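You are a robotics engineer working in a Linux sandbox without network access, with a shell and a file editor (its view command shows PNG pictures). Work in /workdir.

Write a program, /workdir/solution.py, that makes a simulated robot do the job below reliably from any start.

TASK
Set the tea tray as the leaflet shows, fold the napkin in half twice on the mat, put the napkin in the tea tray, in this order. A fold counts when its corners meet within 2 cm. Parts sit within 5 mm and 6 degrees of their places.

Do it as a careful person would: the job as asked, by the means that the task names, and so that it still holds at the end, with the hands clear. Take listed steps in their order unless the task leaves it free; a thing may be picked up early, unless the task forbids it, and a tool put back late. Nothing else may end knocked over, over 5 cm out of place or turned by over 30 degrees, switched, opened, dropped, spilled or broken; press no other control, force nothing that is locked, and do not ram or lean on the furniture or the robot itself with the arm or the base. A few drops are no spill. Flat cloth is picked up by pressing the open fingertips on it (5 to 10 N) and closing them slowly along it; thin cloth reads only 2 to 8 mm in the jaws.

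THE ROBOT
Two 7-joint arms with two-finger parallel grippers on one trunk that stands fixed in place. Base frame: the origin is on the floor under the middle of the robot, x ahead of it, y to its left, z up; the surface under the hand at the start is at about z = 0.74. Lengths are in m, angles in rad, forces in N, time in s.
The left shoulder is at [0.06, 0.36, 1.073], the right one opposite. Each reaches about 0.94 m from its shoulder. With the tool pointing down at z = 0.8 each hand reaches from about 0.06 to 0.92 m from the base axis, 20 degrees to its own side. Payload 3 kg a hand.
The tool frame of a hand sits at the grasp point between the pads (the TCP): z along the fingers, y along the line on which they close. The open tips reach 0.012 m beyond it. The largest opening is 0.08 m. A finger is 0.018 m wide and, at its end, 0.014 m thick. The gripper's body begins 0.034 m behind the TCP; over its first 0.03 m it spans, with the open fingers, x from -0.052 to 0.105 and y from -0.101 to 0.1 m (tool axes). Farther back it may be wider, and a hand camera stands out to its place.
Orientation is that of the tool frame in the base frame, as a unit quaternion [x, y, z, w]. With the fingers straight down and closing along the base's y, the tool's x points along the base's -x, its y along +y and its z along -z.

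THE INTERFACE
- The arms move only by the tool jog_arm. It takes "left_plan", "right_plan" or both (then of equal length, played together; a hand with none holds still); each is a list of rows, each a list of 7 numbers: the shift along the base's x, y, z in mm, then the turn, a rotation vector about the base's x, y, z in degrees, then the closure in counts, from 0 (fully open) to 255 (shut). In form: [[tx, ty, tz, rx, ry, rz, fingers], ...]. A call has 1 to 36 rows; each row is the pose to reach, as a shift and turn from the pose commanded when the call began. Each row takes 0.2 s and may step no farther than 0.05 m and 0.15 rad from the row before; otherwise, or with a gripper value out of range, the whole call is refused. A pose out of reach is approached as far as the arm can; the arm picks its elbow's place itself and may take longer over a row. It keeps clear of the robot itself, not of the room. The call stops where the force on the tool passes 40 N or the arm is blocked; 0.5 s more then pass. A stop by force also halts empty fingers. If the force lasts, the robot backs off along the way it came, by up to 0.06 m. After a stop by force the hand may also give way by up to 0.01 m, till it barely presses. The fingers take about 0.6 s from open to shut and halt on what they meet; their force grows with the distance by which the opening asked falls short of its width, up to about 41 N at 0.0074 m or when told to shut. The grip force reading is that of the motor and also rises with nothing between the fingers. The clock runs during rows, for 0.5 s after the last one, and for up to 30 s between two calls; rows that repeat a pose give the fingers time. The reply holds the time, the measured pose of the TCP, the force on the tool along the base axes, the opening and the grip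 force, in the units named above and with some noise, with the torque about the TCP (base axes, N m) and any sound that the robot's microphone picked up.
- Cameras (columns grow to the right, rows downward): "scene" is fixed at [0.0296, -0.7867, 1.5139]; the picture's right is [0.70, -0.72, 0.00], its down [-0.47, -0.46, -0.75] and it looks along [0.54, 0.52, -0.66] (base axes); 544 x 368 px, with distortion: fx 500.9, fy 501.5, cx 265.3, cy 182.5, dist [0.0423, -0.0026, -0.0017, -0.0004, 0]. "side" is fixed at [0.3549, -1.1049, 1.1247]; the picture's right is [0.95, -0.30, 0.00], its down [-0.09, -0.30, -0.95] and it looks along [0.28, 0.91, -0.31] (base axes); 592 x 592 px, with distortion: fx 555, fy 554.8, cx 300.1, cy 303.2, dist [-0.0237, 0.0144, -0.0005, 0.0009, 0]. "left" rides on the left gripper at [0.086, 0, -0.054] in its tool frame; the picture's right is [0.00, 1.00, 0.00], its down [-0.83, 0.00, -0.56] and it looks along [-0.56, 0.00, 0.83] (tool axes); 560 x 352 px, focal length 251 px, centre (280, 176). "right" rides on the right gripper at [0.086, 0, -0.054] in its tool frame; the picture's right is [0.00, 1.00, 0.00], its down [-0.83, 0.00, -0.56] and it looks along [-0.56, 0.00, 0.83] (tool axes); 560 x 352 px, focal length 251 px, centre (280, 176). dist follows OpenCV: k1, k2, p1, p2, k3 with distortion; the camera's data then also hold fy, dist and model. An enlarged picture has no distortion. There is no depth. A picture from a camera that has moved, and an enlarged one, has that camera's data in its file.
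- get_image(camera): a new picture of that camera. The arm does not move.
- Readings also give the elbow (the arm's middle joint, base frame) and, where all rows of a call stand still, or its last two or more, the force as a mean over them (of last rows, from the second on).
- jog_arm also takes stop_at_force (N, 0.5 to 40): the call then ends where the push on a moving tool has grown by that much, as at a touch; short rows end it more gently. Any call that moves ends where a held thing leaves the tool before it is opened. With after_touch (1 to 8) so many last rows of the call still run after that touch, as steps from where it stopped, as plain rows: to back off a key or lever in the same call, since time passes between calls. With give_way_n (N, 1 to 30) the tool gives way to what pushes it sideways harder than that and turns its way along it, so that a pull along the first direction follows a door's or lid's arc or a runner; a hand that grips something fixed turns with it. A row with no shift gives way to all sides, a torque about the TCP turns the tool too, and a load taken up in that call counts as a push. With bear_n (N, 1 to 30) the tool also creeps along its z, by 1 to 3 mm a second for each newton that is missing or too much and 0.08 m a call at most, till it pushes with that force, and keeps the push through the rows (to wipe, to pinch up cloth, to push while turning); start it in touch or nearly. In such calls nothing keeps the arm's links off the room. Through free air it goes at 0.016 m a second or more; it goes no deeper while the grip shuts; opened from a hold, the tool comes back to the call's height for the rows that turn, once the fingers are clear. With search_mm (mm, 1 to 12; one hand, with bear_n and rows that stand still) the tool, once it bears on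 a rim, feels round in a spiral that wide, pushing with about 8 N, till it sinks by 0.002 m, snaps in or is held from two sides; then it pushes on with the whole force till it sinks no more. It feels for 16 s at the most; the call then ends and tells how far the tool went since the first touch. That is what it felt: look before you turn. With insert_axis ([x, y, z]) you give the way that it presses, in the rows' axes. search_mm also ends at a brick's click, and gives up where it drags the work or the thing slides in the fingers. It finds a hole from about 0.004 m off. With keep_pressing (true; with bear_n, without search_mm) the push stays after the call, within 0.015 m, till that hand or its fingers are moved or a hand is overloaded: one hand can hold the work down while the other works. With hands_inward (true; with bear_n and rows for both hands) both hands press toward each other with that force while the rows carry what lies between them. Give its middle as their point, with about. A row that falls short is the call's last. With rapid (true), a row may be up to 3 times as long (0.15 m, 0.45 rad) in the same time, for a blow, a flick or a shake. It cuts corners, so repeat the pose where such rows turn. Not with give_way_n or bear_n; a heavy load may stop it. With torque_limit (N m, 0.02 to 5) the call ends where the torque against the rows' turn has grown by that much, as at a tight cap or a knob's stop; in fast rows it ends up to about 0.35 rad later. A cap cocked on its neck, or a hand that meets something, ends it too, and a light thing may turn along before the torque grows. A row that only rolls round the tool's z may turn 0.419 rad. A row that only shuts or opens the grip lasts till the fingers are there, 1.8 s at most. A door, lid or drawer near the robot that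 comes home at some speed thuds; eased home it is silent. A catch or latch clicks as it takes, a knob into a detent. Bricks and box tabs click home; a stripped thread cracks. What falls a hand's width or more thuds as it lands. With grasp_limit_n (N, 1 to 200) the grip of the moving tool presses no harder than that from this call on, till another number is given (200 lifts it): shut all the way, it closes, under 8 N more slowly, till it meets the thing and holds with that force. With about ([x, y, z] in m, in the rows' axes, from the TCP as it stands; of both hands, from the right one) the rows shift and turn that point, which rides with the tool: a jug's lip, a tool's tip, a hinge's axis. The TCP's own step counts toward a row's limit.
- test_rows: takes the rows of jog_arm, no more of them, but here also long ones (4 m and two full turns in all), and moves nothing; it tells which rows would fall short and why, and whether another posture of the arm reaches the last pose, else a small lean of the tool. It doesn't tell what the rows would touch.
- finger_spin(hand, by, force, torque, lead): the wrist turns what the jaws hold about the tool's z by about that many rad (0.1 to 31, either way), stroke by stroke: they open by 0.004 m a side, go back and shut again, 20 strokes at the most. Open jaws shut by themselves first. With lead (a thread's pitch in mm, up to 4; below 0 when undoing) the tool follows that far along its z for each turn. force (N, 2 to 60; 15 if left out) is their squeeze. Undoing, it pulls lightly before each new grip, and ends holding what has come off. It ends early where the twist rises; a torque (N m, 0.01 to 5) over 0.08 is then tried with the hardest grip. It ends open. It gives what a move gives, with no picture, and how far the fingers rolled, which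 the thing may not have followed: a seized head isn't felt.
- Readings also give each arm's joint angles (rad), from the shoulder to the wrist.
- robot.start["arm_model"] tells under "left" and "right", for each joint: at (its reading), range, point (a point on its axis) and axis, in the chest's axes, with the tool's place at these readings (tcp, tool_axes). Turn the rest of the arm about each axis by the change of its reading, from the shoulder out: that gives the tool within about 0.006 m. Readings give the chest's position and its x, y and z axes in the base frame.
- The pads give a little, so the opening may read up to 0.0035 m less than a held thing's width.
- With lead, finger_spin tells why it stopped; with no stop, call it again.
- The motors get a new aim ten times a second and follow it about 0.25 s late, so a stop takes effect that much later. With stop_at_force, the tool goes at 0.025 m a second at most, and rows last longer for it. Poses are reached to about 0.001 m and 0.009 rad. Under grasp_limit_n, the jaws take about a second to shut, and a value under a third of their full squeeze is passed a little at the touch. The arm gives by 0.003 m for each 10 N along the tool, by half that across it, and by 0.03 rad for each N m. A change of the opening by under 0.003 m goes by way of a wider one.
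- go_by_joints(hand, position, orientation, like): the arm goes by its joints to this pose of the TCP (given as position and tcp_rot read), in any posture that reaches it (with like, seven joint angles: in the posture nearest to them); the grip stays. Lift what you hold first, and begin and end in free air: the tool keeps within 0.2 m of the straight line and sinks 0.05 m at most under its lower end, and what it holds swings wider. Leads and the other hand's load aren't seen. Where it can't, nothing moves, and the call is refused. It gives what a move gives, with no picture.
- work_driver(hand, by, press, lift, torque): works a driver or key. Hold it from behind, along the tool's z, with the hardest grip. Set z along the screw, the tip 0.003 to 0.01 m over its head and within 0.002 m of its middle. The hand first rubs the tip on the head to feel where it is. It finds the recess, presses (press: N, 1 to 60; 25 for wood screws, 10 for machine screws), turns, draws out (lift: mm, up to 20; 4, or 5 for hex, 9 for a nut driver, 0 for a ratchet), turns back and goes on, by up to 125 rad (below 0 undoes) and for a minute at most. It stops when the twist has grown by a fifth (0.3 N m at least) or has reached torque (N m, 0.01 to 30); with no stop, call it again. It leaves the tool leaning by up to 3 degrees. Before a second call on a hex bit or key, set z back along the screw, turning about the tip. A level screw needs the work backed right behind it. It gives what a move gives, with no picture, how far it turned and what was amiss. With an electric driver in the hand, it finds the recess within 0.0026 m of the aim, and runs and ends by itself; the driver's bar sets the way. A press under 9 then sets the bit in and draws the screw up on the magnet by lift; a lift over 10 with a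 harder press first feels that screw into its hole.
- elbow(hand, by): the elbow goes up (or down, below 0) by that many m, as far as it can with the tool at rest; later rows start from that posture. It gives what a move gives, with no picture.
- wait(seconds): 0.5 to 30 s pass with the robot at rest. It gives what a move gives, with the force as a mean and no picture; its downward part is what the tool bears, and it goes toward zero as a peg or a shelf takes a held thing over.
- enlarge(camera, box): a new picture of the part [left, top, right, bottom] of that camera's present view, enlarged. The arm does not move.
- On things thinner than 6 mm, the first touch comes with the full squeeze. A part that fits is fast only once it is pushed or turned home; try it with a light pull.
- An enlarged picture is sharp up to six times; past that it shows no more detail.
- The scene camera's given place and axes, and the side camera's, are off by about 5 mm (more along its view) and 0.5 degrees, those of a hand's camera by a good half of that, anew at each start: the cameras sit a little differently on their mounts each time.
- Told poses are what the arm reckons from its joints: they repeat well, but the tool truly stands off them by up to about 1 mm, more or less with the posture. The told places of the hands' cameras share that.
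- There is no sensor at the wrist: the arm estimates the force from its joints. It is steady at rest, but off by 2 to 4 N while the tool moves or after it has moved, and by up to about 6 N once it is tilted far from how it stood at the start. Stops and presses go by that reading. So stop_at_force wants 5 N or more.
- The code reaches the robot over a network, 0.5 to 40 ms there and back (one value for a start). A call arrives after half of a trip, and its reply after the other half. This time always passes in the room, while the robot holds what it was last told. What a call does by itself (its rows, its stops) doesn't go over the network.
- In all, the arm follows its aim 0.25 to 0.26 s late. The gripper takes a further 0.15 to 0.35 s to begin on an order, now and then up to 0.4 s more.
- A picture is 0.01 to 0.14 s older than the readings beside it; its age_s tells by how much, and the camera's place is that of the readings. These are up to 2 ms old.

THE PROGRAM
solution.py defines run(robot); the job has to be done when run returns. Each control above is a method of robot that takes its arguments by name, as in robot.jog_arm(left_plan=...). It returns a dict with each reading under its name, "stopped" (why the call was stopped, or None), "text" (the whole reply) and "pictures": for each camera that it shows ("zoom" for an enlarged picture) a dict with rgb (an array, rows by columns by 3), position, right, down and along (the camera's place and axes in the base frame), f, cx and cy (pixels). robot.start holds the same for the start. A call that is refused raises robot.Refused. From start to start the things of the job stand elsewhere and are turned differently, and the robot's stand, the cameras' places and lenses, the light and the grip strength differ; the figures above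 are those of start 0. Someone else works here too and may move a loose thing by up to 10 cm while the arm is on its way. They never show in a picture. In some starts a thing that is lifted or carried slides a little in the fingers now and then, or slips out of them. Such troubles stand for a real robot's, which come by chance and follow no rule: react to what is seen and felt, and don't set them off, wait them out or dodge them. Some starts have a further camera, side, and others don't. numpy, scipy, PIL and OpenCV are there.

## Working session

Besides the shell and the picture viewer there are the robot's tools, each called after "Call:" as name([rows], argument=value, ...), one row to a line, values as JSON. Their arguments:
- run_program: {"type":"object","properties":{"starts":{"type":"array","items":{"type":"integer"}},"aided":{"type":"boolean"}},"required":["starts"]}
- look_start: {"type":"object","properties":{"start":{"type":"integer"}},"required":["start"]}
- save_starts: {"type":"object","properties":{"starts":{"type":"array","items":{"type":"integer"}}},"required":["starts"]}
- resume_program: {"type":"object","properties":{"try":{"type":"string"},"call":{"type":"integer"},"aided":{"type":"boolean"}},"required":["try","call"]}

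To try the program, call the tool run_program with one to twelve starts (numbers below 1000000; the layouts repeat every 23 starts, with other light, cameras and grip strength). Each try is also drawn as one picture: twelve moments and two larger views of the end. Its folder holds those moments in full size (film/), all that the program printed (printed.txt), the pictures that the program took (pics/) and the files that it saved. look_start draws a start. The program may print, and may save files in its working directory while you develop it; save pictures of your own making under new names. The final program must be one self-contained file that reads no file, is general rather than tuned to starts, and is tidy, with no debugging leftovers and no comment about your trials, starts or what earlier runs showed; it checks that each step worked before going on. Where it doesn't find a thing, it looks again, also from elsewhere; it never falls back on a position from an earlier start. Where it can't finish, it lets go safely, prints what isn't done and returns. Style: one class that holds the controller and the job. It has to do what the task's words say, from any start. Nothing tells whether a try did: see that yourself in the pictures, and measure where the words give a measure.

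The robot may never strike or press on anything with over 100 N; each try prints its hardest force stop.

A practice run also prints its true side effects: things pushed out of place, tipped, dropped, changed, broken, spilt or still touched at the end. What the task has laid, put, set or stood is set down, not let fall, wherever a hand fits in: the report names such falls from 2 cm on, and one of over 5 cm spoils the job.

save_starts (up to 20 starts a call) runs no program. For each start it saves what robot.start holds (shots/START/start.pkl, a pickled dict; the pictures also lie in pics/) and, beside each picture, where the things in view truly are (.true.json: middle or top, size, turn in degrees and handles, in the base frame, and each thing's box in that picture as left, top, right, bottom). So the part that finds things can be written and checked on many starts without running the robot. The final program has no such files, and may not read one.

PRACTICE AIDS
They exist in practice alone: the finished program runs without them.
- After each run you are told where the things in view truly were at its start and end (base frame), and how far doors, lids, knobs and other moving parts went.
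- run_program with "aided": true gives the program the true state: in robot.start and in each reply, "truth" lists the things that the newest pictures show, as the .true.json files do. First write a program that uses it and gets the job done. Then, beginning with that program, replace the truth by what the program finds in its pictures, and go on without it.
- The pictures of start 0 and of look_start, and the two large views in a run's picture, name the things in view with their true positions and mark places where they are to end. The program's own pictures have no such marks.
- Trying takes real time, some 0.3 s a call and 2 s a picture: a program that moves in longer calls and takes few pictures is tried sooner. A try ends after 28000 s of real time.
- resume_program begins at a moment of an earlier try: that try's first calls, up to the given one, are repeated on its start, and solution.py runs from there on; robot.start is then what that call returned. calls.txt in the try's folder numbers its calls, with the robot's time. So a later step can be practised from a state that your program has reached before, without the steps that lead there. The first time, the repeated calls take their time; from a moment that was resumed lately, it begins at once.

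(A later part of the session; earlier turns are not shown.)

```bash
cd /workdir; cat src/3_see.py src/4_survey.py
```

```text
    # ---------------------------------------------------------------- pictures

    def picture(self, hand, around=None):
        """A picture of that hand's camera, enlarged to the points `around` if there are any."""
        tool = Rotation.from_quat(self.now[hand + "_tcp_rot"]).as_matrix()
        box = None
        if around is not None:
            nominal = dict(hand=hand, tool=tool, position=self.now[hand + "_position"] + tool @ CAMERA_PLACE,
                           axes=tool @ CAMERA_AXES, f=251.0, centre=vec(280, 176))
            pixels = self.pixels(nominal, np.reshape(around, (-1, 3)))
            box = np.r_[np.maximum(pixels.min(0), 0), np.minimum(pixels.max(0), [560, 352])].astype(int)
        if box is None or min(box[2:] - box[:2]) < 30:
            raw = self.call("get_image", camera=hand)["pictures"][hand]
        else:
            raw = self.call("enlarge", camera=hand, box=box.tolist())["pictures"]["zoom"]
        return self.develop(hand, raw)

    def develop(self, hand, raw):
        rgb = np.asarray(raw["rgb"], np.float32)
        logs = np.log(cv2.GaussianBlur(rgb, (0, 0), 0.9) + 4)
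        colour = np.dstack([logs[..., 0] - logs[..., 1], logs[..., 2] - logs[..., 1], logs[..., 1]])
        if hand not in self.wood:
            woody = colour[(abs(colour[..., 0] - 0.18) < 0.16) & (abs(colour[..., 1] + 0.47) < 0.25)]
            self.wood[hand] = np.median(woody[woody[:, 2] > np.percentile(woody[:, 2], 40)], 0)
        picture = dict(hand=hand, tool=Rotation.from_quat(self.now[hand + "_tcp_rot"]).as_matrix(),
                       position=vec(*raw["position"]), axes=np.array([raw["right"], raw["down"], raw["along"]]).T,
                       f=raw["f"], centre=vec(raw["cx"], raw["cy"]), rgb=rgb, colour=colour - self.wood[hand])
        balls = []
        for side in HANDS:
            place = shifted(self.measured(side), opening=1000 * self.width(side))
            centres, radii, _ = self.arm(side, place)
            count = FINGERS if side == hand else None
            balls.append(np.c_[centres, np.minimum(1.5 * radii, radii + 0.015)][:count])
            if self.load[side]:
                radius, height, _ = PARTS[self.load[side]]
                balls.append([[*(place[:3] - UP * drop), 1.45 * radius] for drop in (0, height - 0.025)])
        picture["clear"] = ~self.hidden(picture, np.concatenate(balls))
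        return picture

    def hidden(self, picture, balls):
        """The pixels that the balls (x, y, z, radius) cover."""
        height, width = picture["rgb"].shape[:2]
        origin, rays = self.rays(picture, np.stack(np.meshgrid(np.arange(2, width, 4), np.arange(2, height, 4)), -1))
        offsets = balls[:, :3] - origin
        depths = normed(rays) @ offsets.T
        covered = (depths > 0) & (length(offsets) ** 2 - depths ** 2 < balls[:, 3] ** 2)
        return cv2.resize(covered.any(-1).astype(np.uint8), (width, height), interpolation=cv2.INTER_NEAREST) > 0

    def camera(self, picture):
        """The camera's place and axes, corrected for how it sits on its mount."""
        mount, tool = self.mount[picture["hand"]], picture["tool"]
        return picture["position"] + tool @ mount[:3], Rotation.from_rotvec(tool @ mount[3:]).as_matrix() @ picture["axes"]

    def pixels(self, picture, points):
        origin, frame = self.camera(picture)
        local = (points - origin) @ frame
        return local[..., :2] / np.maximum(local[..., 2:], 1e-3) * picture["f"] + picture["centre"]

    def rays(self, picture, pixels):
        origin, frame = self.camera(picture)
        return origin, at_height((pixels - picture["centre"]) / picture["f"], 1.0) @ frame.T

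    def on_plane(self, picture, pixels, z):
        origin, rays = self.rays(picture, pixels)
        return origin[:2] + rays[..., :2] * ((z - origin[2]) / np.minimum(rays[..., 2], -1e-3))[..., None]

    def sample(self, picture, layer, points):
        """The layer's values where the points (rows by columns) show; NaN where they are out of sight."""
        pixels = (self.pixels(picture, points) - 0.5).astype(np.float32)
        values = cv2.remap(layer.astype(np.float32), pixels, None, cv2.INTER_LINEAR, borderMode=cv2.BORDER_REPLICATE)
        values[cv2.remap(picture["clear"].astype(np.uint8), pixels, None, cv2.INTER_NEAREST) == 0] = np.nan
        return values

    @staticmethod
    def plane(centre, half, step, z, angle=0.0):
        """A level grid of points; its first index runs along `angle`."""
        offsets = np.stack(np.meshgrid(*[np.arange(-h, h + step / 2, step) for h in half], indexing="ij"), -1)
        return at_height(centre[:2] + offsets @ axes(angle), z)

    @staticmethod
    def blobs(mask, least=1):
        """The connected parts of a mask, the largest first."""
        count, labels, stats, _ = cv2.connectedComponentsWithStats(mask.astype(np.uint8))
        order = 1 + np.argsort(-stats[1:count, cv2.CC_STAT_AREA])
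        return [labels == label for label in order if stats[label, cv2.CC_STAT_AREA] >= least]

    @staticmethod
    def morph(mask, operation, radius):
        disc = cv2.getStructuringElement(cv2.MORPH_ELLIPSE, (2 * int(radius) + 1,) * 2)
        return cv2.morphologyEx(mask.astype(np.uint8), operation, disc) > 0

    @staticmethod
    def outline(place, half, count=40):
        """Points along the sides of a rectangle at place (x, y, yaw), and their outward normals."""
        frame, along = axes(place[2]), np.linspace(-0.93, 0.93, count)[:, None]
        sides = [(sign * frame[i], half[i], half[1 - i] * frame[1 - i]) for i in (0, 1) for sign in (1, -1)]
        return (np.concatenate([place[:2] + distance * normal + along * side for normal, distance, side in sides]),
                np.repeat([side[0] for side in sides], count, 0))

    def viewpoint(self, hand, target, cover, height, other):
        """A pose from which the hand's camera looks down on the target from about that height and sees the `cover`."""
        yaw, lean, aside = grid(np.arange(-210, 211, 15), (-30, -22, -12, 0), np.linspace(-0.4, 0.4, 9))
        skew = np.degrees(np.arctan(aside)) - 23 - lean
        poses = pose((0, 0), 0, yaw, lean[:, None] * unit(yaw))
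        eye, tool = at_height(target[:2] - (aside * height)[:, None] * unit(yaw), TABLE_Z + height), self.turn(poses)
        poses[:, :3] = eye - tool.apply(CAMERA_PLACE)
        local = (cover - eye[:, None]) @ (tool.as_matrix() @ CAMERA_AXES)
        right, down = abs(local[..., 0]) / local[..., 2], local[..., 1] / local[..., 2]
        unseen = np.maximum.reduce([right - 1.08, abs(down) - 0.68, np.minimum(-down - 0.33, right - 0.3), 0 * down])
        cost = (4 * np.maximum(0.025 - self.slack({hand: poses, OTHER[hand]: other}), 0) + 0.012 * (aside / 0.2) ** 2
                + 0.0001 * (skew ** 2 + abs(yaw - self.aim[hand][3])) + 0.03 * length(poses[:, :3] - self.aim[hand][:3])
                + unseen.max(1))
        return cost.min(), poses[np.argmin(cost)]

    def view(self, hands, target, cover, height, enlarged=True):
        """Looks down on the target and the points round it with the hand that suits best; the other steps aside."""
        options, cover = [], at_height(cover, MAT_Z)
        for hand in hands:
            other = OTHER[hand]
            aside = {other: self.rest(other)} if length(self.aim[other][:2] - target[:2]) < 0.42 else {}
            if aside and length(aside[other][:2] - target[:2]) < 0.42:
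                aside[other][2] += 0.08
            cost, goal = self.viewpoint(hand, target, cover, height, aside.get(other, self.aim[other]))
            options.append((cost, hand, {hand: shifted(goal, opening=0 if self.load[hand] else 80), **aside}))
        _, hand, goals = min(options, key=lambda option: option[0])
        self.travel(goals)
        return self.picture(hand, cover if enlarged else None)
    # ---------------------------------------------------------------- finding the things

    def survey(self):
        """Finds the mat, the table, the leaflet, the tray and the parts, and how the hand cameras sit."""
        def look(place, z, yaw, lean):
            self.move({hand: [pose(place * vec(1, SIDE[hand]), z, -yaw * SIDE[hand], lean)] for hand in HANDS})
            return [self.picture(hand) for hand in HANDS]

        self.move({hand: [shifted(self.aim[hand], z=max(0, 1.1 - self.aim[hand][2]))] for hand in HANDS})
        pictures = look((0.46, 0.30), 1.2, 0, (-12, 0)) + look((0.58, 0.28), 1.17, 0, (0, 0))
        self.find_table(pictures)
        ahead = np.clip(self.mat[0], 0.5, 0.68)
        pictures += look((ahead, 0.19), 1.1, 90, (0, 0)) + look((ahead + 0.03, 0.2), 1.07, 170, (15, 0))
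        self.calibrate(pictures)
        self.find_leaflet(pictures)
        self.find_loose_things(pictures)

    def overhead(self, pictures, points):
        """The colours at the points, one layer for each picture."""
        return np.array([self.sample(picture, picture["colour"], points) for picture in pictures])

    @staticmethod
    def share(found, colours):
        """In how large a share of the pictures that show a point it passed the test."""
        return found.sum(0) / np.maximum(np.isfinite(colours[..., 0]).sum(0), 1)

    def find_table(self, pictures):
        points = self.plane(vec(0.7, 0), (0.55, 0.9), 0.004, TABLE_Z)
        colours = self.overhead(pictures, points)
        wood = self.morph(self.share(length(colours[..., :2]) < 0.09, colours) > 0.4, cv2.MORPH_OPEN, 2)
        if not wood.any():
            raise RuntimeError("the table was not found")
        self.table = np.percentile(points[wood][:, :2], (0.2, 99.8), axis=0)
        inside = ((points[..., :2] > self.table[0]) & (points[..., :2] < self.table[1])).all(-1)
        blue = self.share(length(colours[..., :2] - MAT_COLOUR) < 0.11, colours) > 0.5
        mats = self.blobs(self.morph(blue & inside, cv2.MORPH_OPEN, 2), 2000)
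        if not mats:
            raise RuntimeError("the mat was not found")
        centre, size, angle = cv2.minAreaRect(points[mats[0]][:, :2].astype(np.float32))
        turns = round(angle / 90)
        self.mat, self.mat_half = vec(*centre, angle - 90 * turns), np.roll(size, turns) / 2 + 0.002
        near_end = self.table[np.argmin(abs(self.table[:, 1] - self.mat[1])), 1]
        self.wall = near_end + 0.025 * np.sign(near_end)

    def calibrate(self, pictures):
        """Fits the mat and both camera mounts so that the mat's edges agree in all pictures."""
        def adopt(values):
            self.mat, self.mat_half = values[:3], values[3:5]
            self.mount = dict(zip(HANDS, values[5:].reshape(2, 6)))
            return self.outline(self.mat, self.mat_half)

        def misses(values):
            points, normals = adopt(values)
            parts = [values[5:] / np.tile([0.003] * 3 + [0.005] * 3, 2), (self.mat_half - MAT_HALF) / 0.0002]
            for picture, good, pixels, z in edges:
                seen = self.on_plane(picture, pixels, z)
                distance = length(at_height(seen, z) - picture["position"])
                parts.append(((seen - points[good]) * normals[good]).sum(1) / (0.002 * distance))
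            return np.concatenate(parts)

        values = np.r_[self.mat, self.mat_half, np.zeros(12)]
        for reach in (0.018, 0.007):
            points, normals = adopt(values)
            offsets, edges = np.linspace(-reach, reach, 61), []
            for picture in pictures:
                z = np.where(((picture["position"][:2] - points) * normals).sum(1) > 0, TABLE_Z, MAT_Z)
                lines = at_height(points[:, None] + offsets[:, None] * normals[:, None], z[:, None])
                colour = self.sample(picture, picture["colour"][..., :2], lines)
                good = (length(colour[:, :8].mean(1) - MAT_COLOUR) < 0.13) & (length(colour[:, -8:].mean(1)) < 0.1)
                light = np.nan_to_num(self.sample(picture, picture["rgb"][..., 0] ** 2.2, lines))[good]
                rising = ndimage.gaussian_filter1d(light, 3, order=1, mode="nearest")
                weights = np.maximum(rising - 0.5 * rising.max(1, keepdims=True), 0) + 1e-9
                found = points[good] + (weights @ offsets / weights.sum(1))[:, None] * normals[good]
                edges.append((picture, good, self.pixels(picture, at_height(found, z[good])), z[good]))
            scale = np.r_[0.001, 0.001, 0.1, np.full(14, 0.001)]
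            values = optimize.least_squares(misses, values, loss="soft_l1", x_scale=scale).x
        adopt(values)

    def find_leaflet(self, pictures):
        """The middle of the leaflet's foot, the way that it faces and its half width."""
        points = self.plane(self.table.mean(0), (self.table[1] - self.table[0]) / 2 - 0.01, 0.003, TABLE_Z)
        colours = self.overhead(pictures, points)
        bare = (length(colours[..., :2]) < 0.1) | (length(colours[..., :2] - MAT_COLOUR) < 0.11)
        paper = (length(colours[..., :2] - PAPER_COLOUR) < 0.1) & (colours[..., 2] > -0.6)
        off_mat = (abs((points[..., :2] - self.mat[:2]) @ axes(self.mat[2]).T) > self.mat_half).any(-1)
        sheet = (self.share(paper, colours) > 0.3) & (self.share(bare, colours) < 0.26) & off_mat
        sheets = self.blobs(self.morph(self.morph(sheet, cv2.MORPH_CLOSE, 2), cv2.MORPH_OPEN, 2), 600)
        if not sheets:
            raise RuntimeError("the leaflet was not found")
        hull = cv2.convexHull(points[sheets[0]][:, :2].astype(np.float32))[:, 0].astype(float)
        facing = heading(self.mat[:2] - hull.mean(0))
        angles = 180 * round(facing / 180) + np.arange(-30, 30, 0.5)
        cloud = points[sheets[0]][:, :2]
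        fronts = cloud @ unit(angles).T
        foot = fronts > np.percentile(fronts, 99.7, axis=0) - 0.012
        best = np.argmax(foot.sum(0))
        frame = axes(angles[best])
        ends = np.percentile(cloud[foot[:, best]] @ frame[1], (0, 100))
        middle = vec(np.percentile(fronts[:, best], 99.7) + 0.002, ends.mean()) @ frame
        self.leaflet = vec(*middle, angles[best], max(0.21, np.diff(ends)[0] / 2))

    def leaflet_pixels(self, picture):
        """The pixels that the leaflet covers."""
        back = (LEAFLET_TOP_Z - TABLE_Z) * np.tan(LEAFLET_SLOPE)
        section = [(0.004, TABLE_Z), (0.01 - back, LEAFLET_TOP_Z + 0.005), (-0.02 - back, LEAFLET_TOP_Z + 0.005),
                   (-LEAFLET_DEPTH, TABLE_Z)]
        corners = np.array([at_height(self.leaflet[:2] + vec(front, side * (self.leaflet[3] + 0.008)) @ axes(self.leaflet[2]), z)
                            for front, z in section for side in (-1, 1)])
        shares = np.linspace(0, 1, 12)[:, None, None, None]
        points = (shares * corners[:, None] + (1 - shares) * corners).reshape(-1, 3)
        origin, frame = self.camera(picture)
        points = points[(points - origin) @ frame[:, 2] > 0.02]
        mask = np.zeros(picture["clear"].shape, np.uint8)
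        if len(points):
            cv2.fillConvexPoly(mask, cv2.convexHull(self.pixels(picture, points).astype(np.int32)), 1)
        return mask > 0

    def find_loose_things(self, pictures):
        if not self.find_tray(pictures):
            raise RuntimeError("the tray was not found")
        self.tray_hand = "left" if self.tray[1] > 0 else "right"
        for name in [name for name in PARTS if not self.seated(name)]:
            sightings = list(filter(None, (self.find_part(picture, name) for picture in pictures)))
            self.parts.pop(name, None)
            if sightings:
                places = np.array([foot for _, foot in sightings])
                agree = length(places[:, None] - places) < 0.015
                best = np.argmax(agree @ [score for score, _ in sightings])
                self.parts[name] = np.median(places[agree[best]], 0)
        points = self.plane(self.mat, self.mat_half + 0.1, 0.004, MAT_Z + 0.01)
        seen = np.array([self.sample(picture, self.napkin_pixels(picture), points) for picture in pictures])
        cloth = self.blobs(self.share(seen > 0.5, seen[..., None]) > 0.55)
        if cloth:
            self.napkin = points[cloth[0]][::5, :2]

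    def napkin_pixels(self, picture):
        """The pixels that show the napkin: its red checks and the white between them."""
        red, blue, light = np.moveaxis(picture["colour"].astype(np.float32), -1, 0)
        scale = picture["f"] / (picture["position"][2] - MAT_Z)
        checks = (red > 0.55) & (blue > 0.08) & ~self.leaflet_pixels(picture)
        near = self.morph(checks, cv2.MORPH_DILATE, np.ceil(0.016 * scale))
        weight, level = (cv2.GaussianBlur(checks * layer, (0, 0), 0.008 * scale) for layer in (1.0, red + light))
        bright = red + light > level / (weight + 1e-6) - 0.3
        cloth = checks | (near & bright & (blue > 0.13) & (red - 0.5 * blue > -0.37))
        return self.morph(self.morph(cloth, cv2.MORPH_CLOSE, np.ceil(0.002 * scale)), cv2.MORPH_OPEN, np.ceil(0.002 * scale))

    def find_tray(self, pictures):
        """Looks for the tray anywhere on the table."""
        step = 0.005
        points = self.plane(self.table.mean(0), (self.table[1] - self.table[0]) / 2 + 0.05, step, POCKET_RIM_Z)
        colours = self.overhead(pictures, points)
        red, blue = colours[..., 0], colours[..., 1]
        brown = (red > -0.03) & (red < 0.45) & (blue > -0.5) & ((red + blue > 0.11) | (red > 0.15))
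        evidence = self.share(brown, colours) - 0.4 * np.isfinite(red).any(0)
        offsets = self.plane(vec(0, 0), (0.22, 0.22), step, 0)[..., :2]
        guesses = []
        for angle in range(0, 90, 4):
            shape = (abs(offsets @ axes(angle).T) < TRAY_HALF.mean()).all(-1)
            scores = signal.fftconvolve(evidence, shape, "same")
            guesses.append((scores.max(), *points.reshape(-1, 3)[scores.argmax(), :2], angle))
        guess = vec(*max(guesses)[1:])
        nearest = sorted(pictures, key=lambda p: -np.isfinite(self.sample(p, p["clear"], self.plane(guess, TRAY_HALF, 0.02, TABLE_Z))).sum()
                         / length(p["position"] - at_height(guess, TABLE_Z)) ** 0.5)
        fits = [self.fit_tray(nearest[0], guess + vec(0, 0, turn), 0.024, 6) for turn in (0, 90, 180, 270)]
        score, place = max(fits, key=lambda fit: fit[0])
        if score > 0.3:
            self.place_tray(place)
        return score > 0.3

    def place_tray(self, place):
        """Takes the tray's new place; the parts in its pockets go with it."""
        inside = [name for name in PARTS if self.seated(name)]
        self.tray, self.best_sites = place, {}
        self.parts.update({name: at_height(self.pocket(name), TRAY_FLOOR_Z) for name in inside})

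    def fit_tray(self, picture, guess, reach, swing):
        """Lays the tray's rim and pockets on the picture's edges; returns how well they fit, and where."""
        rim, rim_normals = self.outline(vec(0, 0, 0), TRAY_HALF - 0.0005, 20)
        ring = unit(np.arange(0, 360, 12))
        points = np.concatenate([rim] + [pocket + (radius + 0.0017) * ring for radius, _, pocket in PARTS.values()]
                                + [np.c_[np.full(20, 0.0695), np.linspace(-0.125, 0.125, 20)]])
        normals = np.concatenate([rim_normals] + [ring] * len(PARTS) + [np.tile([1.0, 0.0], (20, 1))])
        z = np.where(np.arange(len(points)) < len(rim), TRAY_RIM_Z, POCKET_RIM_Z)
        standing = [[*(foot + UP * share * PARTS[name][1]), 1.25 * PARTS[name][0]] for name, foot in self.parts.items()
                    for share in (0.3, 0.8) if name not in self.load.values()]
        if standing:
            picture = dict(picture, clear=picture["clear"] & ~self.hidden(picture, np.array(standing)))
        scale = picture["f"] / length(picture["position"] - at_height(guess, TABLE_Z))

        def scores(places, light, gap):
            cos, sin = unit(places[:, 2]).T[..., None]
            sides = [np.stack([places[:, :1] + x * cos - y * sin, places[:, 1:2] + x * sin + y * cos], -1)
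                     for x, y in ((points + gap * normals).T, (points - gap * normals).T)]
            outer, inner = (self.sample(picture, light, at_height(side, z)) for side in sides)
            steps = np.tanh(abs(outer - inner) / 0.15)
            return np.nansum(steps, 1) / np.maximum(np.isfinite(steps).sum(1), 60)

        best = guess
        for blur, reach, swing in ((0.0015, reach, swing), (0.001, 0.004, 1.5), (0.0006, 0.0012, 0.4)):
            light = cv2.GaussianBlur(np.log(picture["rgb"].mean(2) + 4), (0, 0), max(0.6, blur * scale))
            shifts = np.linspace(-reach, reach, 2 * max(4, int(reach / 0.002)) + 1)
            places = best + np.stack(grid(shifts, shifts, np.linspace(-swing, swing, 2 * max(4, int(swing)) + 1)), -1)
            found = scores(places, light, max(1.5 * blur, 0.8 / scale))
            best = places[np.argmax(found)]
        return found.max(), best

    def pocket(self, name):
        return self.tray[:2] + vec(*PARTS[name][2]) @ axes(self.tray[2])

    @staticmethod
    def part_pixels(picture, name):
        """The pixels that have the part's colour, and those that may be it with a sheen on it."""
        red, blue, _ = np.moveaxis(picture["colour"], -1, 0)
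        own = {"tea caddy": (red < -0.4) & (blue < 0.13),
               "sugar tin": (blue < -0.21) & (abs(red) < 0.2),
               "milk powder tin": (abs(red + 0.12) < 0.1) & (abs(blue - 0.245) < 0.115),
               "enamel cup": red > 0.25}[name]
        offsets, towards = picture["colour"][..., :2] - PAPER_COLOUR, PART_COLOURS[name] - PAPER_COLOUR
        shares = np.clip(offsets @ towards / (towards @ towards + 1e-6), 0, 1)
        return own, own | (length(offsets - shares[..., None] * towards) < 0.12)

    def find_part(self, picture, name, near=None, reach=0.14):
        """Where the picture shows that part standing upright, found by its round top: (score, foot) or None."""
        radius, height, _ = PARTS[name]
        own, shiny = self.part_pixels(picture, name)
        printed = self.leaflet_pixels(picture)
        if name in self.parts:
            printed &= ~self.hidden(picture, np.array([[*(self.parts[name] + UP * height), radius + 0.01]]))
        points = self.plane(self.table.mean(0), (self.table[1] - self.table[0]) / 2 + 0.03, 0.0025, MAT_Z + height)
        spans = length(self.plane(vec(0, 0), (0.025, 0.025), 0.0025, 0))
        disc = (spans < radius - 0.0045) & (spans >= (0.018 if name == "enamel cup" else 0))

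        def filled(mask, drop):
            found = self.sample(picture, mask & ~printed, points - UP * drop)
            seen, inside = (cv2.filter2D(np.float32(layer), -1, disc / disc.sum()) for layer in (found >= 0, found > 0.5))
            return inside / np.maximum(seen, 0.75)

        coloured = np.maximum(filled(own, 0), filled(own, 0.6 * height))
        likely, matt = filled(own, 0) > 0.86, name in ("tea caddy", "sugar tin")
        if matt or reach < 0.02:
            likely |= (filled(shiny, 0) > 0.7) & (coloured > 0.25)
        if near is not None:
            likely &= length(points[..., :2] - near[:2]) < reach
        if not likely.any():
            return None
        scale = picture["f"] / (picture["position"][2] - MAT_Z - height)
        logs = cv2.GaussianBlur(np.log(picture["rgb"] + 4), (0, 0), max(0.6, 0.0006 * scale))
        ring, gap = unit(np.arange(0, 360, 7.5)), max(0.001, 1 / scale)

        def scores(circles, z):
            outer, inner, around = (at_height(circles[:, None, :2] + (circles[:, None, 2:] + by) * ring, z)
                                    for by in (gap, -gap, 0.006))
            steps = np.tanh(abs(self.sample(picture, logs, outer) - self.sample(picture, logs, inner)).max(-1) / 0.25)
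            behind = normed(circles[:, :2] - picture["position"][:2]) @ ring.T > 0.1
            spill = np.nan_to_num(self.sample(picture, own, around)) * behind
            facing = np.clip((normed(picture["position"] - inner)[..., :2] * ring).sum(-1) / 0.3 - 0.3, 0, 1)
            bare = facing * np.nan_to_num(1 - self.sample(picture, own, inner - UP * 0.5 * height))
            return np.nansum(steps - 0.7 * spill - 0.9 * matt * bare, 1) / np.maximum(np.isfinite(steps).sum(1), 40)

        some = slice(None, None, 1 + likely.sum() // 20000)
        circles = at_height(points[likely][some], radius - 0.0007)
        best = circles[np.argmax(scores(circles, MAT_Z + height) + 0.15 * coloured[likely][some])]
        floor = self.ground(best[:2])
        for span in (0.006, 0.0012):
            shifts = np.linspace(-span, span, 13)
            circles = best + np.stack(grid(shifts, shifts, np.linspace(-0.001, 0.001, 5)), -1)
            found = scores(circles, floor + height)
            best = circles[np.argmax(found)]
        return (found.max(), at_height(best, floor)) if found.max() > 0.4 else None

    def ground(self, xy):
        """The height on which a part stands at that place."""
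        if self.tray is not None and (abs((xy - self.tray[:2]) @ axes(self.tray[2]).T) < TRAY_HALF).all():
            return TRAY_FLOOR_Z
        return MAT_Z if (abs((xy - self.mat[:2]) @ axes(self.mat[2]).T) < self.mat_half).all() else TABLE_Z
```

```bash
cd /workdir; cat src/5_tins.py; cat dev/build.sh dev/c1.py dev/x7.py dev/fo.sh dev/sum.sh
```

```text
    # ---------------------------------------------------------------- setting the tray

    def set_tray(self):
        for _ in range(3):
            for name in PARTS:
                self.seat(name)
            if self.tray_is_set():
                return
        raise RuntimeError("the parts do not stay in their pockets")

    def seated(self, name):
        return name in self.parts and length(self.parts[name][:2] - self.pocket(name)) < 0.0055

    def tray_is_set(self):
        """Looks at the tray, from more sides if need be; a part that doesn't show in its pocket counts as lost."""
        unseen = set(PARTS)
        for shift in ((0.05, 0), (0.1, 0.09), (0.1, -0.09)):
            picture = self.look_at_tray(shift)
            unseen = {name for name in unseen if not self.find_part(picture, name, self.pocket(name), 0.006)}
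            if not unseen:
                return True
        self.parts = {name: foot for name, foot in self.parts.items() if name not in unseen}
        return False

    def seat(self, name):
        """Brings one part into its pocket, by way of a free spot if the hand at the tray can't reach it."""
        for attempt in range(12):
            if name not in self.parts:
                self.search(attempt)
            elif self.seated(name):
                return
            else:
                hand, target = self.tray_hand, at_height(self.pocket(name), TRAY_FLOOR_Z)
                room, hold, grip = self.plan_carry(hand, name, target)
                far = length(self.parts[name][:2] - SHOULDER[hand][:2]) > 0.74
                if room < 0.003 or (far and abs(hold[1]) > 15) or self.parts[name][1] * SIDE[hand] < -0.26:
                    target = self.relay_spot(name)
                    options = [(*self.plan_carry(side, name, target), side) for side in HANDS
                               if self.parts[name][1] * SIDE[side] > -0.26]
                    room, hold, grip, hand = max(options, key=lambda option: option[0])
                if room < -0.008:
                    del self.parts[name]
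                elif self.pick(hand, name, grip):
                    self.put(hand, name, hold, target)
        raise RuntimeError(f"the {name} is not in its pocket")

    def search(self, attempt=0):
        """Looks over the whole table again for the tray and the loose parts, from another side at each attempt."""
        pictures, yaw = [], (0, -35, 35)[attempt % 3]
        for ahead, lean in ((0.46, -14), (0.6, 0)):
            self.travel({hand: pose((ahead, 0.29 * SIDE[hand]), 1.17, yaw * SIDE[hand], (lean, 0)) for hand in HANDS})
            pictures += [self.picture(hand) for hand in HANDS]
        self.find_loose_things(pictures)

    def look_at_tray(self, shift=(0.0, 0.0)):
        """Finds the tray anew, looking at a point that is shifted from its middle; returns the picture."""
        for attempt in range(3):
            target = self.tray[:2] + shift @ axes(self.tray[2])
            picture = self.view([self.tray_hand], target, self.outline(self.tray, TRAY_HALF, 4)[0], 0.44, enlarged=False)
            score, place = self.fit_tray(picture, self.tray, 0.006, 2)
            if score > 0.5:
                self.place_tray(place)
            if score > 0.5 or self.find_tray([picture]):
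                return picture
            self.search(attempt)
        raise RuntimeError("the tray was not found")

    def grips(self, hand, name, foot, depths, tilts, spare):
        """Grips on the part standing at `foot`, by depth, tilt and yaw, and the room that each leaves."""
        radius, height, _ = PARTS[name]
        depth, tilt, yaw = np.meshgrid(depths, tilts, np.arange(-210, 211, 7.5), indexing="ij")
        poses = pose(foot, foot[2] + height - depth, yaw, tilt[..., None] * unit(yaw), min(80, 2000 * radius + spare))
        room = np.minimum(self.slack({hand: poses}, [name]), self.slack({hand: shifted(poses, z=0.06)}, [name]))
        palm = 0.031 - depth * np.cos(np.radians(tilt)) - radius * abs(np.sin(np.radians(tilt)))
        return poses, np.where(palm > 0.002, np.minimum(room, 0.02), -1)

    def plan_carry(self, hand, name, target):
        """The hold (depth, tilt) that suits both where the part stands and the target, its room, and the grip."""
        depths, tilts = vec(0.012, 0.016, 0.02), np.arange(-40, 41, 5.0)
        poses, here = self.grips(hand, name, self.parts[name], depths, tilts, 20)
        _, there = self.grips(hand, name, target, depths, tilts, 12)
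        yaws = poses[0, 0, :, 3]
        room = np.minimum(here[..., None], there[..., None, :])
        worth = (room + 0.15 * (here[..., None] + there[..., None, :]) + 0.5 * depths[:, None, None, None]
                 - 0.0002 * abs(tilts + 2)[:, None, None]
                 - 1.5e-5 * (abs(yaws[:, None] - yaws) + abs(yaws[:, None] - self.aim[hand][3])))
        best = np.unravel_index(np.argmax(worth), worth.shape)
        return room[best], (depths[best[0]], tilts[best[1]]), poses[best[:3]]

    def relay_spot(self, name):
        """A free and level spot that both hands reach."""
        radius, height, _ = PARTS[name]
        spots = self.plane(self.table.mean(0), (self.table[1] - self.table[0]) / 2 - 0.06, 0.02, TABLE_Z).reshape(-1, 3)
        spots = spots[abs(spots[:, 1]) < 0.23]
        mat_edge = (abs((spots[:, :2] - self.mat[:2]) @ axes(self.mat[2]).T) - self.mat_half).max(1)
        free = self.room(spots + UP * 0.02, [name]) - radius - 0.025
        if len(self.napkin):
            free = np.minimum(free, length(spots[:, None, :2] - self.napkin).min(1) - radius - 0.025)
        keep = (abs(mat_edge) > radius + 0.006) & (free > -0.015) & (length(spots - self.parts[name]) > 0.04)
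        spots, free = spots[keep], free[keep]
        if not len(spots):
            raise RuntimeError("there is no free spot on the table")
        yaws = np.arange(-180, 181, 30)
        poses = pose(spots[:, None], TABLE_Z + height - 0.016, yaws)
        reach = [self.slack({hand: poses}, [name]).max(1) for hand in HANDS]
        far = np.max([length(spots[:, :2] - SHOULDER[hand][:2]) for hand in HANDS], 0)
        worth = np.minimum(free, 0.025) + np.minimum(np.min(reach, 0), 0.02) - 0.03 * abs(far - 0.62)
        spot = spots[np.argmax(worth)]
        return at_height(spot, self.ground(spot[:2]))

    def sight(self, hand, grip, above, z, angle):
        """A pose above the grip from which the camera sees the place under it, at height z, at that angle to the tool."""
        high, tilt = shifted(grip, z=above), grip[4:6] @ unit(grip[3])
        eye = self.turn(high).apply(CAMERA_PLACE)
        ahead = -eye[:2] @ unit(grip[3]) - (high[2] + eye[2] - z) * np.tan(np.radians(angle + tilt))
        shares = np.linspace(0, 1, 9)
        options = shifted(high, shares[:, None] * ahead * unit(grip[3]))
        return self.within_reach(hand, options[np.argmax(np.minimum(self.slack({hand: options}), 0.008) + 0.01 * shares)])

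    def pick(self, hand, name, grip):
        """Looks at the part from above it, takes it and lifts it; tells whether the hand has it."""
        (radius, height, _), expected = PARTS[name], self.parts[name]
        goals = {hand: self.sight(hand, grip, 0.1, expected[2] + height, 16)}
        if length(self.aim[OTHER[hand]][:2] - grip[:2]) < 0.3:
            goals[OTHER[hand]] = self.rest(OTHER[hand])
        if not self.travel(goals, low=0.86):
            return False
        found = self.find_part(self.picture(hand), name, expected)
        if not found:
            del self.parts[name]
            return False
        self.parts[name], moved = found[1], found[1] - expected
        if length(moved) > 0.008:
            return False
        grip = shifted(grip, moved, moved[2])
        if self.move({hand: [shifted(grip, z=0.075), shifted(grip, z=0.04)]}, 0.12) or self.move({hand: [grip]}, 0.05):
            self.rise([hand])
            return False
        self.set_fingers({hand: 0}, grasp_limit_n=22)
        if abs(self.width(hand) - 2 * radius) > 0.007:
            self.set_fingers({hand: 80})
            self.rise([hand])
            return False
        self.load[hand] = name
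        self.move({hand: [shifted(self.aim[hand], z=0.025)]}, 0.05)
        return self.still_holds(hand)

    def still_holds(self, hand):
        """Tells whether the hand still has its part; if not, the part counts as lost."""
        name = self.load[hand]
        if abs(self.width(hand) - 2 * PARTS[name][0]) < 0.007:
            return True
        self.load[hand] = None
        self.parts.pop(name, None)
        self.rise([hand], 0.05)
        self.set_fingers({hand: 80})
        return False

    def hold_over(self, hand, name, hold, target):
        """The pose in which the held part stands on the target."""
        poses, room = self.grips(hand, name, target, *hold, 12)
        return shifted(poses.reshape(-1, 7)[np.argmax(room - 1.5e-5 * abs(poses[..., 3] - self.aim[hand][3]))], opening=0)

    def carry(self, hand, goal, hold):
        """Takes the held part to the goal over the other parts; tells whether the hand still has it."""
        goals = {hand: goal}
        if length(self.aim[OTHER[hand]][:2] - goal[:2]) < 0.35:
            goals[OTHER[hand]] = self.rest(OTHER[hand])
        if not self.travel(goals, 0.18, 0.83 + PARTS[self.load[hand]][1] - hold[0]):
            raise RuntimeError(f"there is no clear way for the {self.load[hand]}")
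        return self.still_holds(hand)

    def put(self, hand, name, hold, target):
        """Sets the held part down at the target, which is its pocket or a free spot."""
        if target[2] == TRAY_FLOOR_Z:
            if self.insert(hand, name, hold):
                return self.release(hand, name, at_height(self.pocket(name), TRAY_FLOOR_Z))
            target = self.relay_spot(name) if self.load[hand] else None
        if self.load[hand]:
            down = self.hold_over(hand, name, hold, target)
            if self.carry(hand, shifted(down, z=0.09), hold):
                if not self.move({hand: [shifted(down, z=0.025)]}, 0.09):
                    self.touch(hand, down[2] - 0.006)
                if self.still_holds(hand):
                    self.release(hand, name, target)
        return None

    def insert(self, hand, name, hold):
        """Lowers the held part into its pocket, feeling round for it if it lands on the rim; tells whether it is in."""
        for _ in range(3):
            down = self.hold_over(hand, name, hold, at_height(self.pocket(name), TRAY_FLOOR_Z))
            if not self.carry(hand, self.sight(hand, down, 0.13, POCKET_RIM_Z, 12), hold):
                return False
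            score, place = self.fit_tray(self.picture(hand), self.tray, 0.006, 2)
            if score < 0.5:
                self.look_at_tray()
                continue
            self.place_tray(place)
            down = self.hold_over(hand, name, hold, at_height(self.pocket(name), TRAY_FLOOR_Z))
            if not self.carry(hand, shifted(down, z=0.085), hold):
                return False
            if not self.move({hand: [shifted(down, z=0.03)]}, 0.06):
                self.touch(hand, down[2] - 0.004)
                met = self.aim[hand][2]
                if 0.007 < met - down[2] < 0.028:
                    self.play({hand: np.array([self.aim[hand]] * 4)}, bear_n=7, search_mm=4, insert_axis=[0, 0, -1])
                if self.aim[hand][2] < max(down[2] + 0.007, met - 0.01):
                    return self.still_holds(hand)
            self.rise([hand])
            if not self.still_holds(hand):
                return False
        return False

    def release(self, hand, name, foot):
        """Lets go of the part, rises and sees that it stayed; one that clings to a finger is pressed off."""
        radius, height, _ = PARTS[name]
        self.set_fingers({hand: 2000 * radius + 12})
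        down = self.aim[hand]
        self.load[hand], self.parts[name] = None, foot
        for _ in range(3):
            self.rise([hand], 0.075)
            picture = self.picture(hand)
            if self.find_part(picture, name, foot, 0.008):
                return
            between = self.plane(self.aim[hand], (0.008, 0.008), 0.004, self.aim[hand][2] - 0.015) - at_height(radius * unit(down[3]), 0)
            if not np.nanmean(self.sample(dict(picture, clear=picture["clear"] | True), self.part_pixels(picture, name)[0], between)) > 0.8:
                break
            self.move({hand: [shifted(down, z=0.02)]}, 0.05)
            self.touch(hand, down[2] - 0.009, 22)
        if foot[2] != TRAY_FLOOR_Z:
            del self.parts[name]
#!/bin/bash
cd /workdir; cat src/[0-8]*.py > dev/clean.py; cat dev/clean.py dev/tail.py "$@" > solution.py; python3 -c "import ast;ast.parse(open('solution.py').read())"; wc -l dev/clean.py
CLOTH_LOG=False
for _name in 'halve quarter stow lay pinch let_go offset stroke recentre part_layers'.split(): _trace(_name)
def _truth(s,tag):
    t=_T.get('napkin')
    if not t: return
    c=np.array(t['own_corners'])[:,:2]; d=np.sort([length(c[i]-c[j]) for i in range(4) for j in range(i)])
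    _log('           FOLD',tag,'dists',(1000*d).round().astype(int).tolist(),'open',t['lies_open'],'mid',t['centre'][:2])
_look=TeaTrayJob.look_at_napkin
def _look2(s,*a,**k):
    _stack.append('look'); c=_look(s,*a,**k); _stack.pop(); q=s.quad(c); P=np.array([k['at'] for k in q])
    _log(f"{s.now['time']:6.1f} #{s._calls}   LOOK p{_n[0]} area {c['area']/NAPKIN**2:.2f}",*[f"{k['score']:.2f}" for k in q],(1000*length(P-np.roll(P,1,0))).astype(int),(1000*length(P[:2]-P[2:])).astype(int)); _truth(s,''); return c
TeaTrayJob.look_at_napkin=_look2
_rf=TeaTrayJob.read_fold
def _rf2(s,c,f):
    r=_rf(s,c,f); pickle.dump({k:f[k] for k in('facing','begins','long')},open(f'fold{_n[0]:03d}.pkl','wb')); t=_T.get('napkin')
    if r is None: _log('           READ none'); return r
    tr=''
    if t:
        C=np.array(t['own_corners'])[:,:2]; fr=axes(r['facing'])
        tr=[(1000*(C[length(C-top)<.06]-top)@fr.T).round().astype(int).tolist() for top in r['tops'][::2]]
    _log('           READ',(1000*r['gaps']).round().astype(int).tolist(),'w',(1000*r['widths']).round().astype(int).tolist(),r['scores'].round(2),'true',tr); return r
TeaTrayJob.read_fold=_rf2
_plan=TeaTrayJob.plan_lay
def _plan2(s,name,ch):
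    pl=_plan(s,name,ch)
    if pl: _log(f"           PLAN {name} cost {pl['cost']:.2f} site {_fmt(pl['site'])}",*[f"{h[0]} {w[0][:2].round(3)} {w[0][3]:.0f}>{w[-1][3]:.0f} t{w[0][4:6]@unit(w[0][3]):.0f} L{length(w[:,4:6]).max():.0f}" for h,w in pl['ways'].items()])
    elif ch: _log('           NOPLAN',name,len(ch))
    return pl
TeaTrayJob.plan_lay=_plan2
_call3=TeaTrayJob.call
def _call4(s,control,**k):
    if control in('go_by_joints','elbow'): b=s.now[k['hand']+'_joint angles']
    r=_call3(s,control,**k)
    if control in('go_by_joints','elbow'): _log('           JOINTS',control,k['hand'],np.round(b,1).tolist(),np.round(s.now[k['hand']+'_joint angles'],1).tolist(),r['stopped'])
    if 'leant' in r['text'] and r['stopped']: _log('           ELBOWS',s.now['left_elbow'],s.now['right_elbow'],s.wall)
    return r
TeaTrayJob.call=_call4
def _run(s):
    s.survey(); s.place_napkin()
TeaTrayJob.run=_run
_c5=TeaTrayJob.call
def _c6(s,control,**k):
    if s.now['time']>CAP and control=='enlarge': raise RuntimeError('cap')
    return _c5(s,control,**k)
TeaTrayJob.call=_c6
CAP=520
#!/bin/bash
# fo.sh RUN starts : log from the first 'first' plan on
r=$1; shift
for s in "$@"; do echo "== $s"; awk '/PLAN first/{p=1} p' /workdir/runs/${r}_start$s/log.txt | grep -E 'LOOK|READ|PLAN|FOLD|stopped|leant|-> pinch|offset None|Error|NOTE|g[2-4][0-9]\.' | sed -E 's/; the commanded.*//; s/  +/ /g; s/[lr]\[[^]]*\] F\[[^]]*\] //g; s/ mid.*//; s/ open [0-9.]+//; s/ g[0-9.]+//g; s/ true .*//; s/#[0-9]+ //; s/LOOK (p[0-9]+) area ([0-9.]+).*/\1 \2/; s/FOLD dists//; s/, /,/g; s/site \[[^,]*,[^,]*,([-0-9]+)[^]]*\]/@\1/; s/ ?\[ ?-?0\.[0-9]+ +-?0\.[0-9 ]*\]//g; s/w0\.00/w/g; s/-> pinch //' | awk '/^ *[0-9.]+ p[0-9]/{printf "\n%s",$0;next} {printf "%s",$0}' | cut -c1-330; echo; done
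#!/bin/bash
# sum.sh RUN START
grep -E 'LOOK|READ|HANG|JOINTS|leant|PLAN|stopped|pinch (False)|offset None|Error|END|blocked|short|FOLD' /workdir/runs/$1_start$2/log.txt | grep -v ' lay \[' | sed -E 's/; the commanded.*//; s/  +/ /g; s/F\[[^]]*\] //g' | cut -c1-${3:-170}
```

```bash
cd /workdir; for d in runs/06[0-9]_start* runs/07*_start*; do [ -f $d/log.txt ] && grep -H 'READ \[' $d/log.txt | grep -E 'true \[\[\], ' | sed -E 's/runs\///; s/\/log.txt: +READ//; s/, /,/g; s/ +/ /g'; done | head -50; cat dev/tail.py
```

```text
061_start7 [[3,21],[3,13],[-1,-8]] w [9,10] [0.92 0.94] true [[],[[10,11],[6,0],[1,-9],[11,10]]]
061_start7 [[-4,4],[-2,-1],[-16,-5]] w [11,6] [0.99 0.97] true [[],[[21,-4],[-1,9],[-2,-2],[12,11]]]
062_start0 [[0,-4],[1,-10],[0,-6]] w [2,8] [0.95 0.99] true [[],[[0,-5],[8,4],[17,9],[2,1]]]
062_start0 [[-1,-2],[-4,-14],[1,-12]] w [18,25] [0.95 0.98] true [[],[[2,-8],[19,10],[22,-12]]]
062_start1 [[1,-5],[0,-9],[-20,-4]] w [15,-63] [0.9 0.94] true [[],[[-9,-4],[-8,14],[-18,13],[-9,2]]]
062_start1 [[2,-4],[1,-6],[-19,-3]] w [-7,-68] [0.95 0.87] true [[],[[-7,-6],[-7,14],[-15,12],[-6,0]]]
062_start10 [[-1,-3],[-1,-6],[-1,-3]] w [1,0] [0.95 1. ] true [[],[[0,3],[-1,-3],[1,0],[26,19]]]
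062_start10 [[-2,0],[-7,0],[-11,-1]] w [-1,-7] [0.93 0.99] true [[],[[-11,7],[-13,2],[2,0],[19,21]]]
062_start10 [[-2,1],[-6,0],[-11,-1]] w [-14,-28] [0.94 1. ] true [[],[[-11,7],[-14,3],[2,1],[21,22]]]
062_start10 [[-2,1],[-5,0],[-8,-1]] w [-30,-21] [0.95 0.99] true [[],[[-8,7],[-10,4],[2,0],[26,21]]]
062_start20 [[0,-1],[0,-16],[1,-15]] w [-17,29] [0.95 0.95] true [[],[[18,-19],[11,18],[5,6],[29,-10]]]
062_start20 [[0,-1],[0,-16],[1,-15]] w [-33,17] [0.95 0.93] true [[],[[18,-19],[13,17],[5,7],[32,-10]]]
062_start20 [[0,-1],[0,-16],[1,-15]] w [-67,7] [0.92 0.94] true [[],[[16,-20],[12,15],[5,6],[30,-13]]]
062_start3 [[-1,-2],[-1,-8],[-1,-6]] w [9,11] [0.99 0.99] true [[],[[12,-2],[5,-2],[1,-3],[0,9]]]
062_start3 [[-1,0],[-2,-16],[-18,-16]] w [22,15] [0.99 0.97] true [[],[[18,-15],[11,11],[-2,14],[4,10]]]
062_start9 [[0,-3],[2,-5],[1,-1]] w [16,10] [0.95 0.98] true [[],[[17,4],[4,0],[14,2],[10,-1]]]
063_start3 [[-1,-2],[-1,-8],[-1,-5]] w [12,11] [0.99 0.99] true [[],[[12,-2],[5,-2],[1,-3],[0,9]]]
063_start3 [[-4,8],[-11,9],[-19,1]] w [3,-32] [0.99 0.93] true [[],[[-18,9],[-20,7],[-18,2],[4,14]]]
065_start3 [[-1,-2],[-1,-7],[-1,-5]] w [12,11] [0.99 0.99] true [[],[[12,-2],[5,-2],[1,-3],[0,9]]]
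065_start3 [[-1,0],[-3,-3],[-8,-3]] w [11,5] [1. 0.99] true [[],[[2,0],[-5,0],[-8,-1],[-1,6]]]
066_start3 [[-1,-2],[-1,-7],[-1,-5]] w [12,11] [0.99 0.99] true [[],[[12,-2],[5,-2],[1,-3],[0,9]]]
067_start3 [[-1,-2],[-1,-7],[-1,-5]] w [12,11] [0.99 0.99] true [[],[[12,-2],[5,-2],[1,-3],[0,9]]]
068_start3 [[-1,-2],[-1,-7],[-1,-5]] w [12,11] [0.99 0.99] true [[],[[12,-2],[5,-2],[1,-3],[0,9]]]
068_start3 [[-1,-1],[-1,-1],[-3,0]] w [7,4] [0.99 0.99] true [[],[[11,0],[7,4],[-1,4],[1,5]]]
068_start3 [[-2,-2],[-1,-2],[2,-1]] w [9,8] [0.99 0.93] true [[],[[18,-2],[12,10],[20,1],[9,7]]]
068_start3 [[-1,-1],[-1,-2],[-1,-1]] w [7,10] [0.99 0.98] true [[],[[19,-5],[11,5],[13,2],[3,7]]]
068_start3 [[-5,-1],[-14,-5],[-10,-4]] w [-25,-43] [0.98 0.97] true [[],[[29,-10],[12,-6],[-6,0],[7,7]]]


# ======== development tail
import pickle, traceback, time as _time
np.set_printoptions(precision=4,suppress=True,linewidth=200)
def _log(*a): open('log.txt','a').write(' '.join(map(str,a))+'\n')
def _fmt(v):
    if isinstance(v,np.ndarray): return str(np.round(v,4).tolist()) if v.size<=10 else f'<{v.shape}>'
    if isinstance(v,dict): return '<pic>' if 'rgb' in v else '<cloth>' if 'layers' in v else '{'+', '.join(f'{k}:{_fmt(x)}' for k,x in v.items())+'}'
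    if isinstance(v,(list,tuple)): return '['+', '.join(map(_fmt,v[:8]))+']'
    if isinstance(v,(float,np.floating)): return f'{v:.4f}'
    return str(v)
_depth=[0]; _T={}; _n=[0]; _stack=[]
def _trace(name):
    f=getattr(TeaTrayJob,name)
    def g(s,*a,**k):
        _log(f"{s.now['time']:6.1f} #{getattr(s,'_calls',0)} "+'  '*_depth[0]+name,_fmt(a),_fmt(k) if k else ''); _depth[0]+=1; _stack.append(name)
        try: r=f(s,*a,**k)
        finally: _depth[0]-=1; _stack.pop()
        if r is not None: _log('        '+'  '*_depth[0]+'-> '+name,_fmt(r))
        return r
    setattr(TeaTrayJob,name,g)
_call=TeaTrayJob.call
def _call2(s,control,**k):
    r=_call(s,control,**k); s._calls=getattr(s,'_calls',0)+1
    for t in r.get('truth') or []: _T[t['name']+('T' if 'top' in t else '')]=t
    hs=[h for h in HANDS if h+'_plan' in k]
    if control=='jog_arm':
        extra=[l for l in r['text'].split('\n') if not l.startswith(('time','left_','right_','chest','stops so far')) and 'joints allow' not in l and 'hardest press' not in l and 'head pan' not in l and l.strip()]
        if extra or 'bear_n' in k or 'grasp_limit_n' in k:
            _log('          '+'  '*_depth[0]+'.',' '.join(f"{h[0]}{s.now[h+'_position']} F{s.now[h+'_force']} w{s.width(h)} g{s.now[h+'_finger_force']}" for h in hs),' / '.join('touch' if 'as much as' in e else e[:200] for e in extra))
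    return r
TeaTrayJob.call=_call2
_pic=TeaTrayJob.picture
def _pic2(s,hand,around=None):
    p=_pic(s,hand,around); _n[0]+=1
    name=f"p{_n[0]:03d}_{'_'.join(_stack[-2:])}"
    st={k:v for k,v in s.__dict__.items() if k not in('robot','now','best_sites')}; st['now']={k:v for k,v in s.now.items() if k not in('pictures','truth','arm_model')}
    pickle.dump((dict(p,rgb=p['rgb'].astype(np.uint8),colour=p['colour'].astype(np.float16)),st,dict(_T)),open(name+'.pkl','wb'))
    t=_T.get('napkin'); _log('          '+'  '*_depth[0]+'pic',name,hand,(f"open {t['lies_open']} {t['own_corners']}" if t and CLOTH_LOG else ''))
    return p
TeaTrayJob.picture=_pic2
CLOTH_LOG=False
for _name in 'survey set_tray seat search look_at_tray tray_is_set pick put insert release'.split(): _trace(_name)
def run(robot):
    job=TeaTrayJob(robot)
    try: job.run()
    except Exception as e: _log(''.join(l for l in traceback.format_tb(e.__traceback__) if ', in g\n' not in l)[-900:],repr(e)); print(repr(e))
    _log('END',job.now['time'],_fmt(job.parts),_fmt(job.tray))
```

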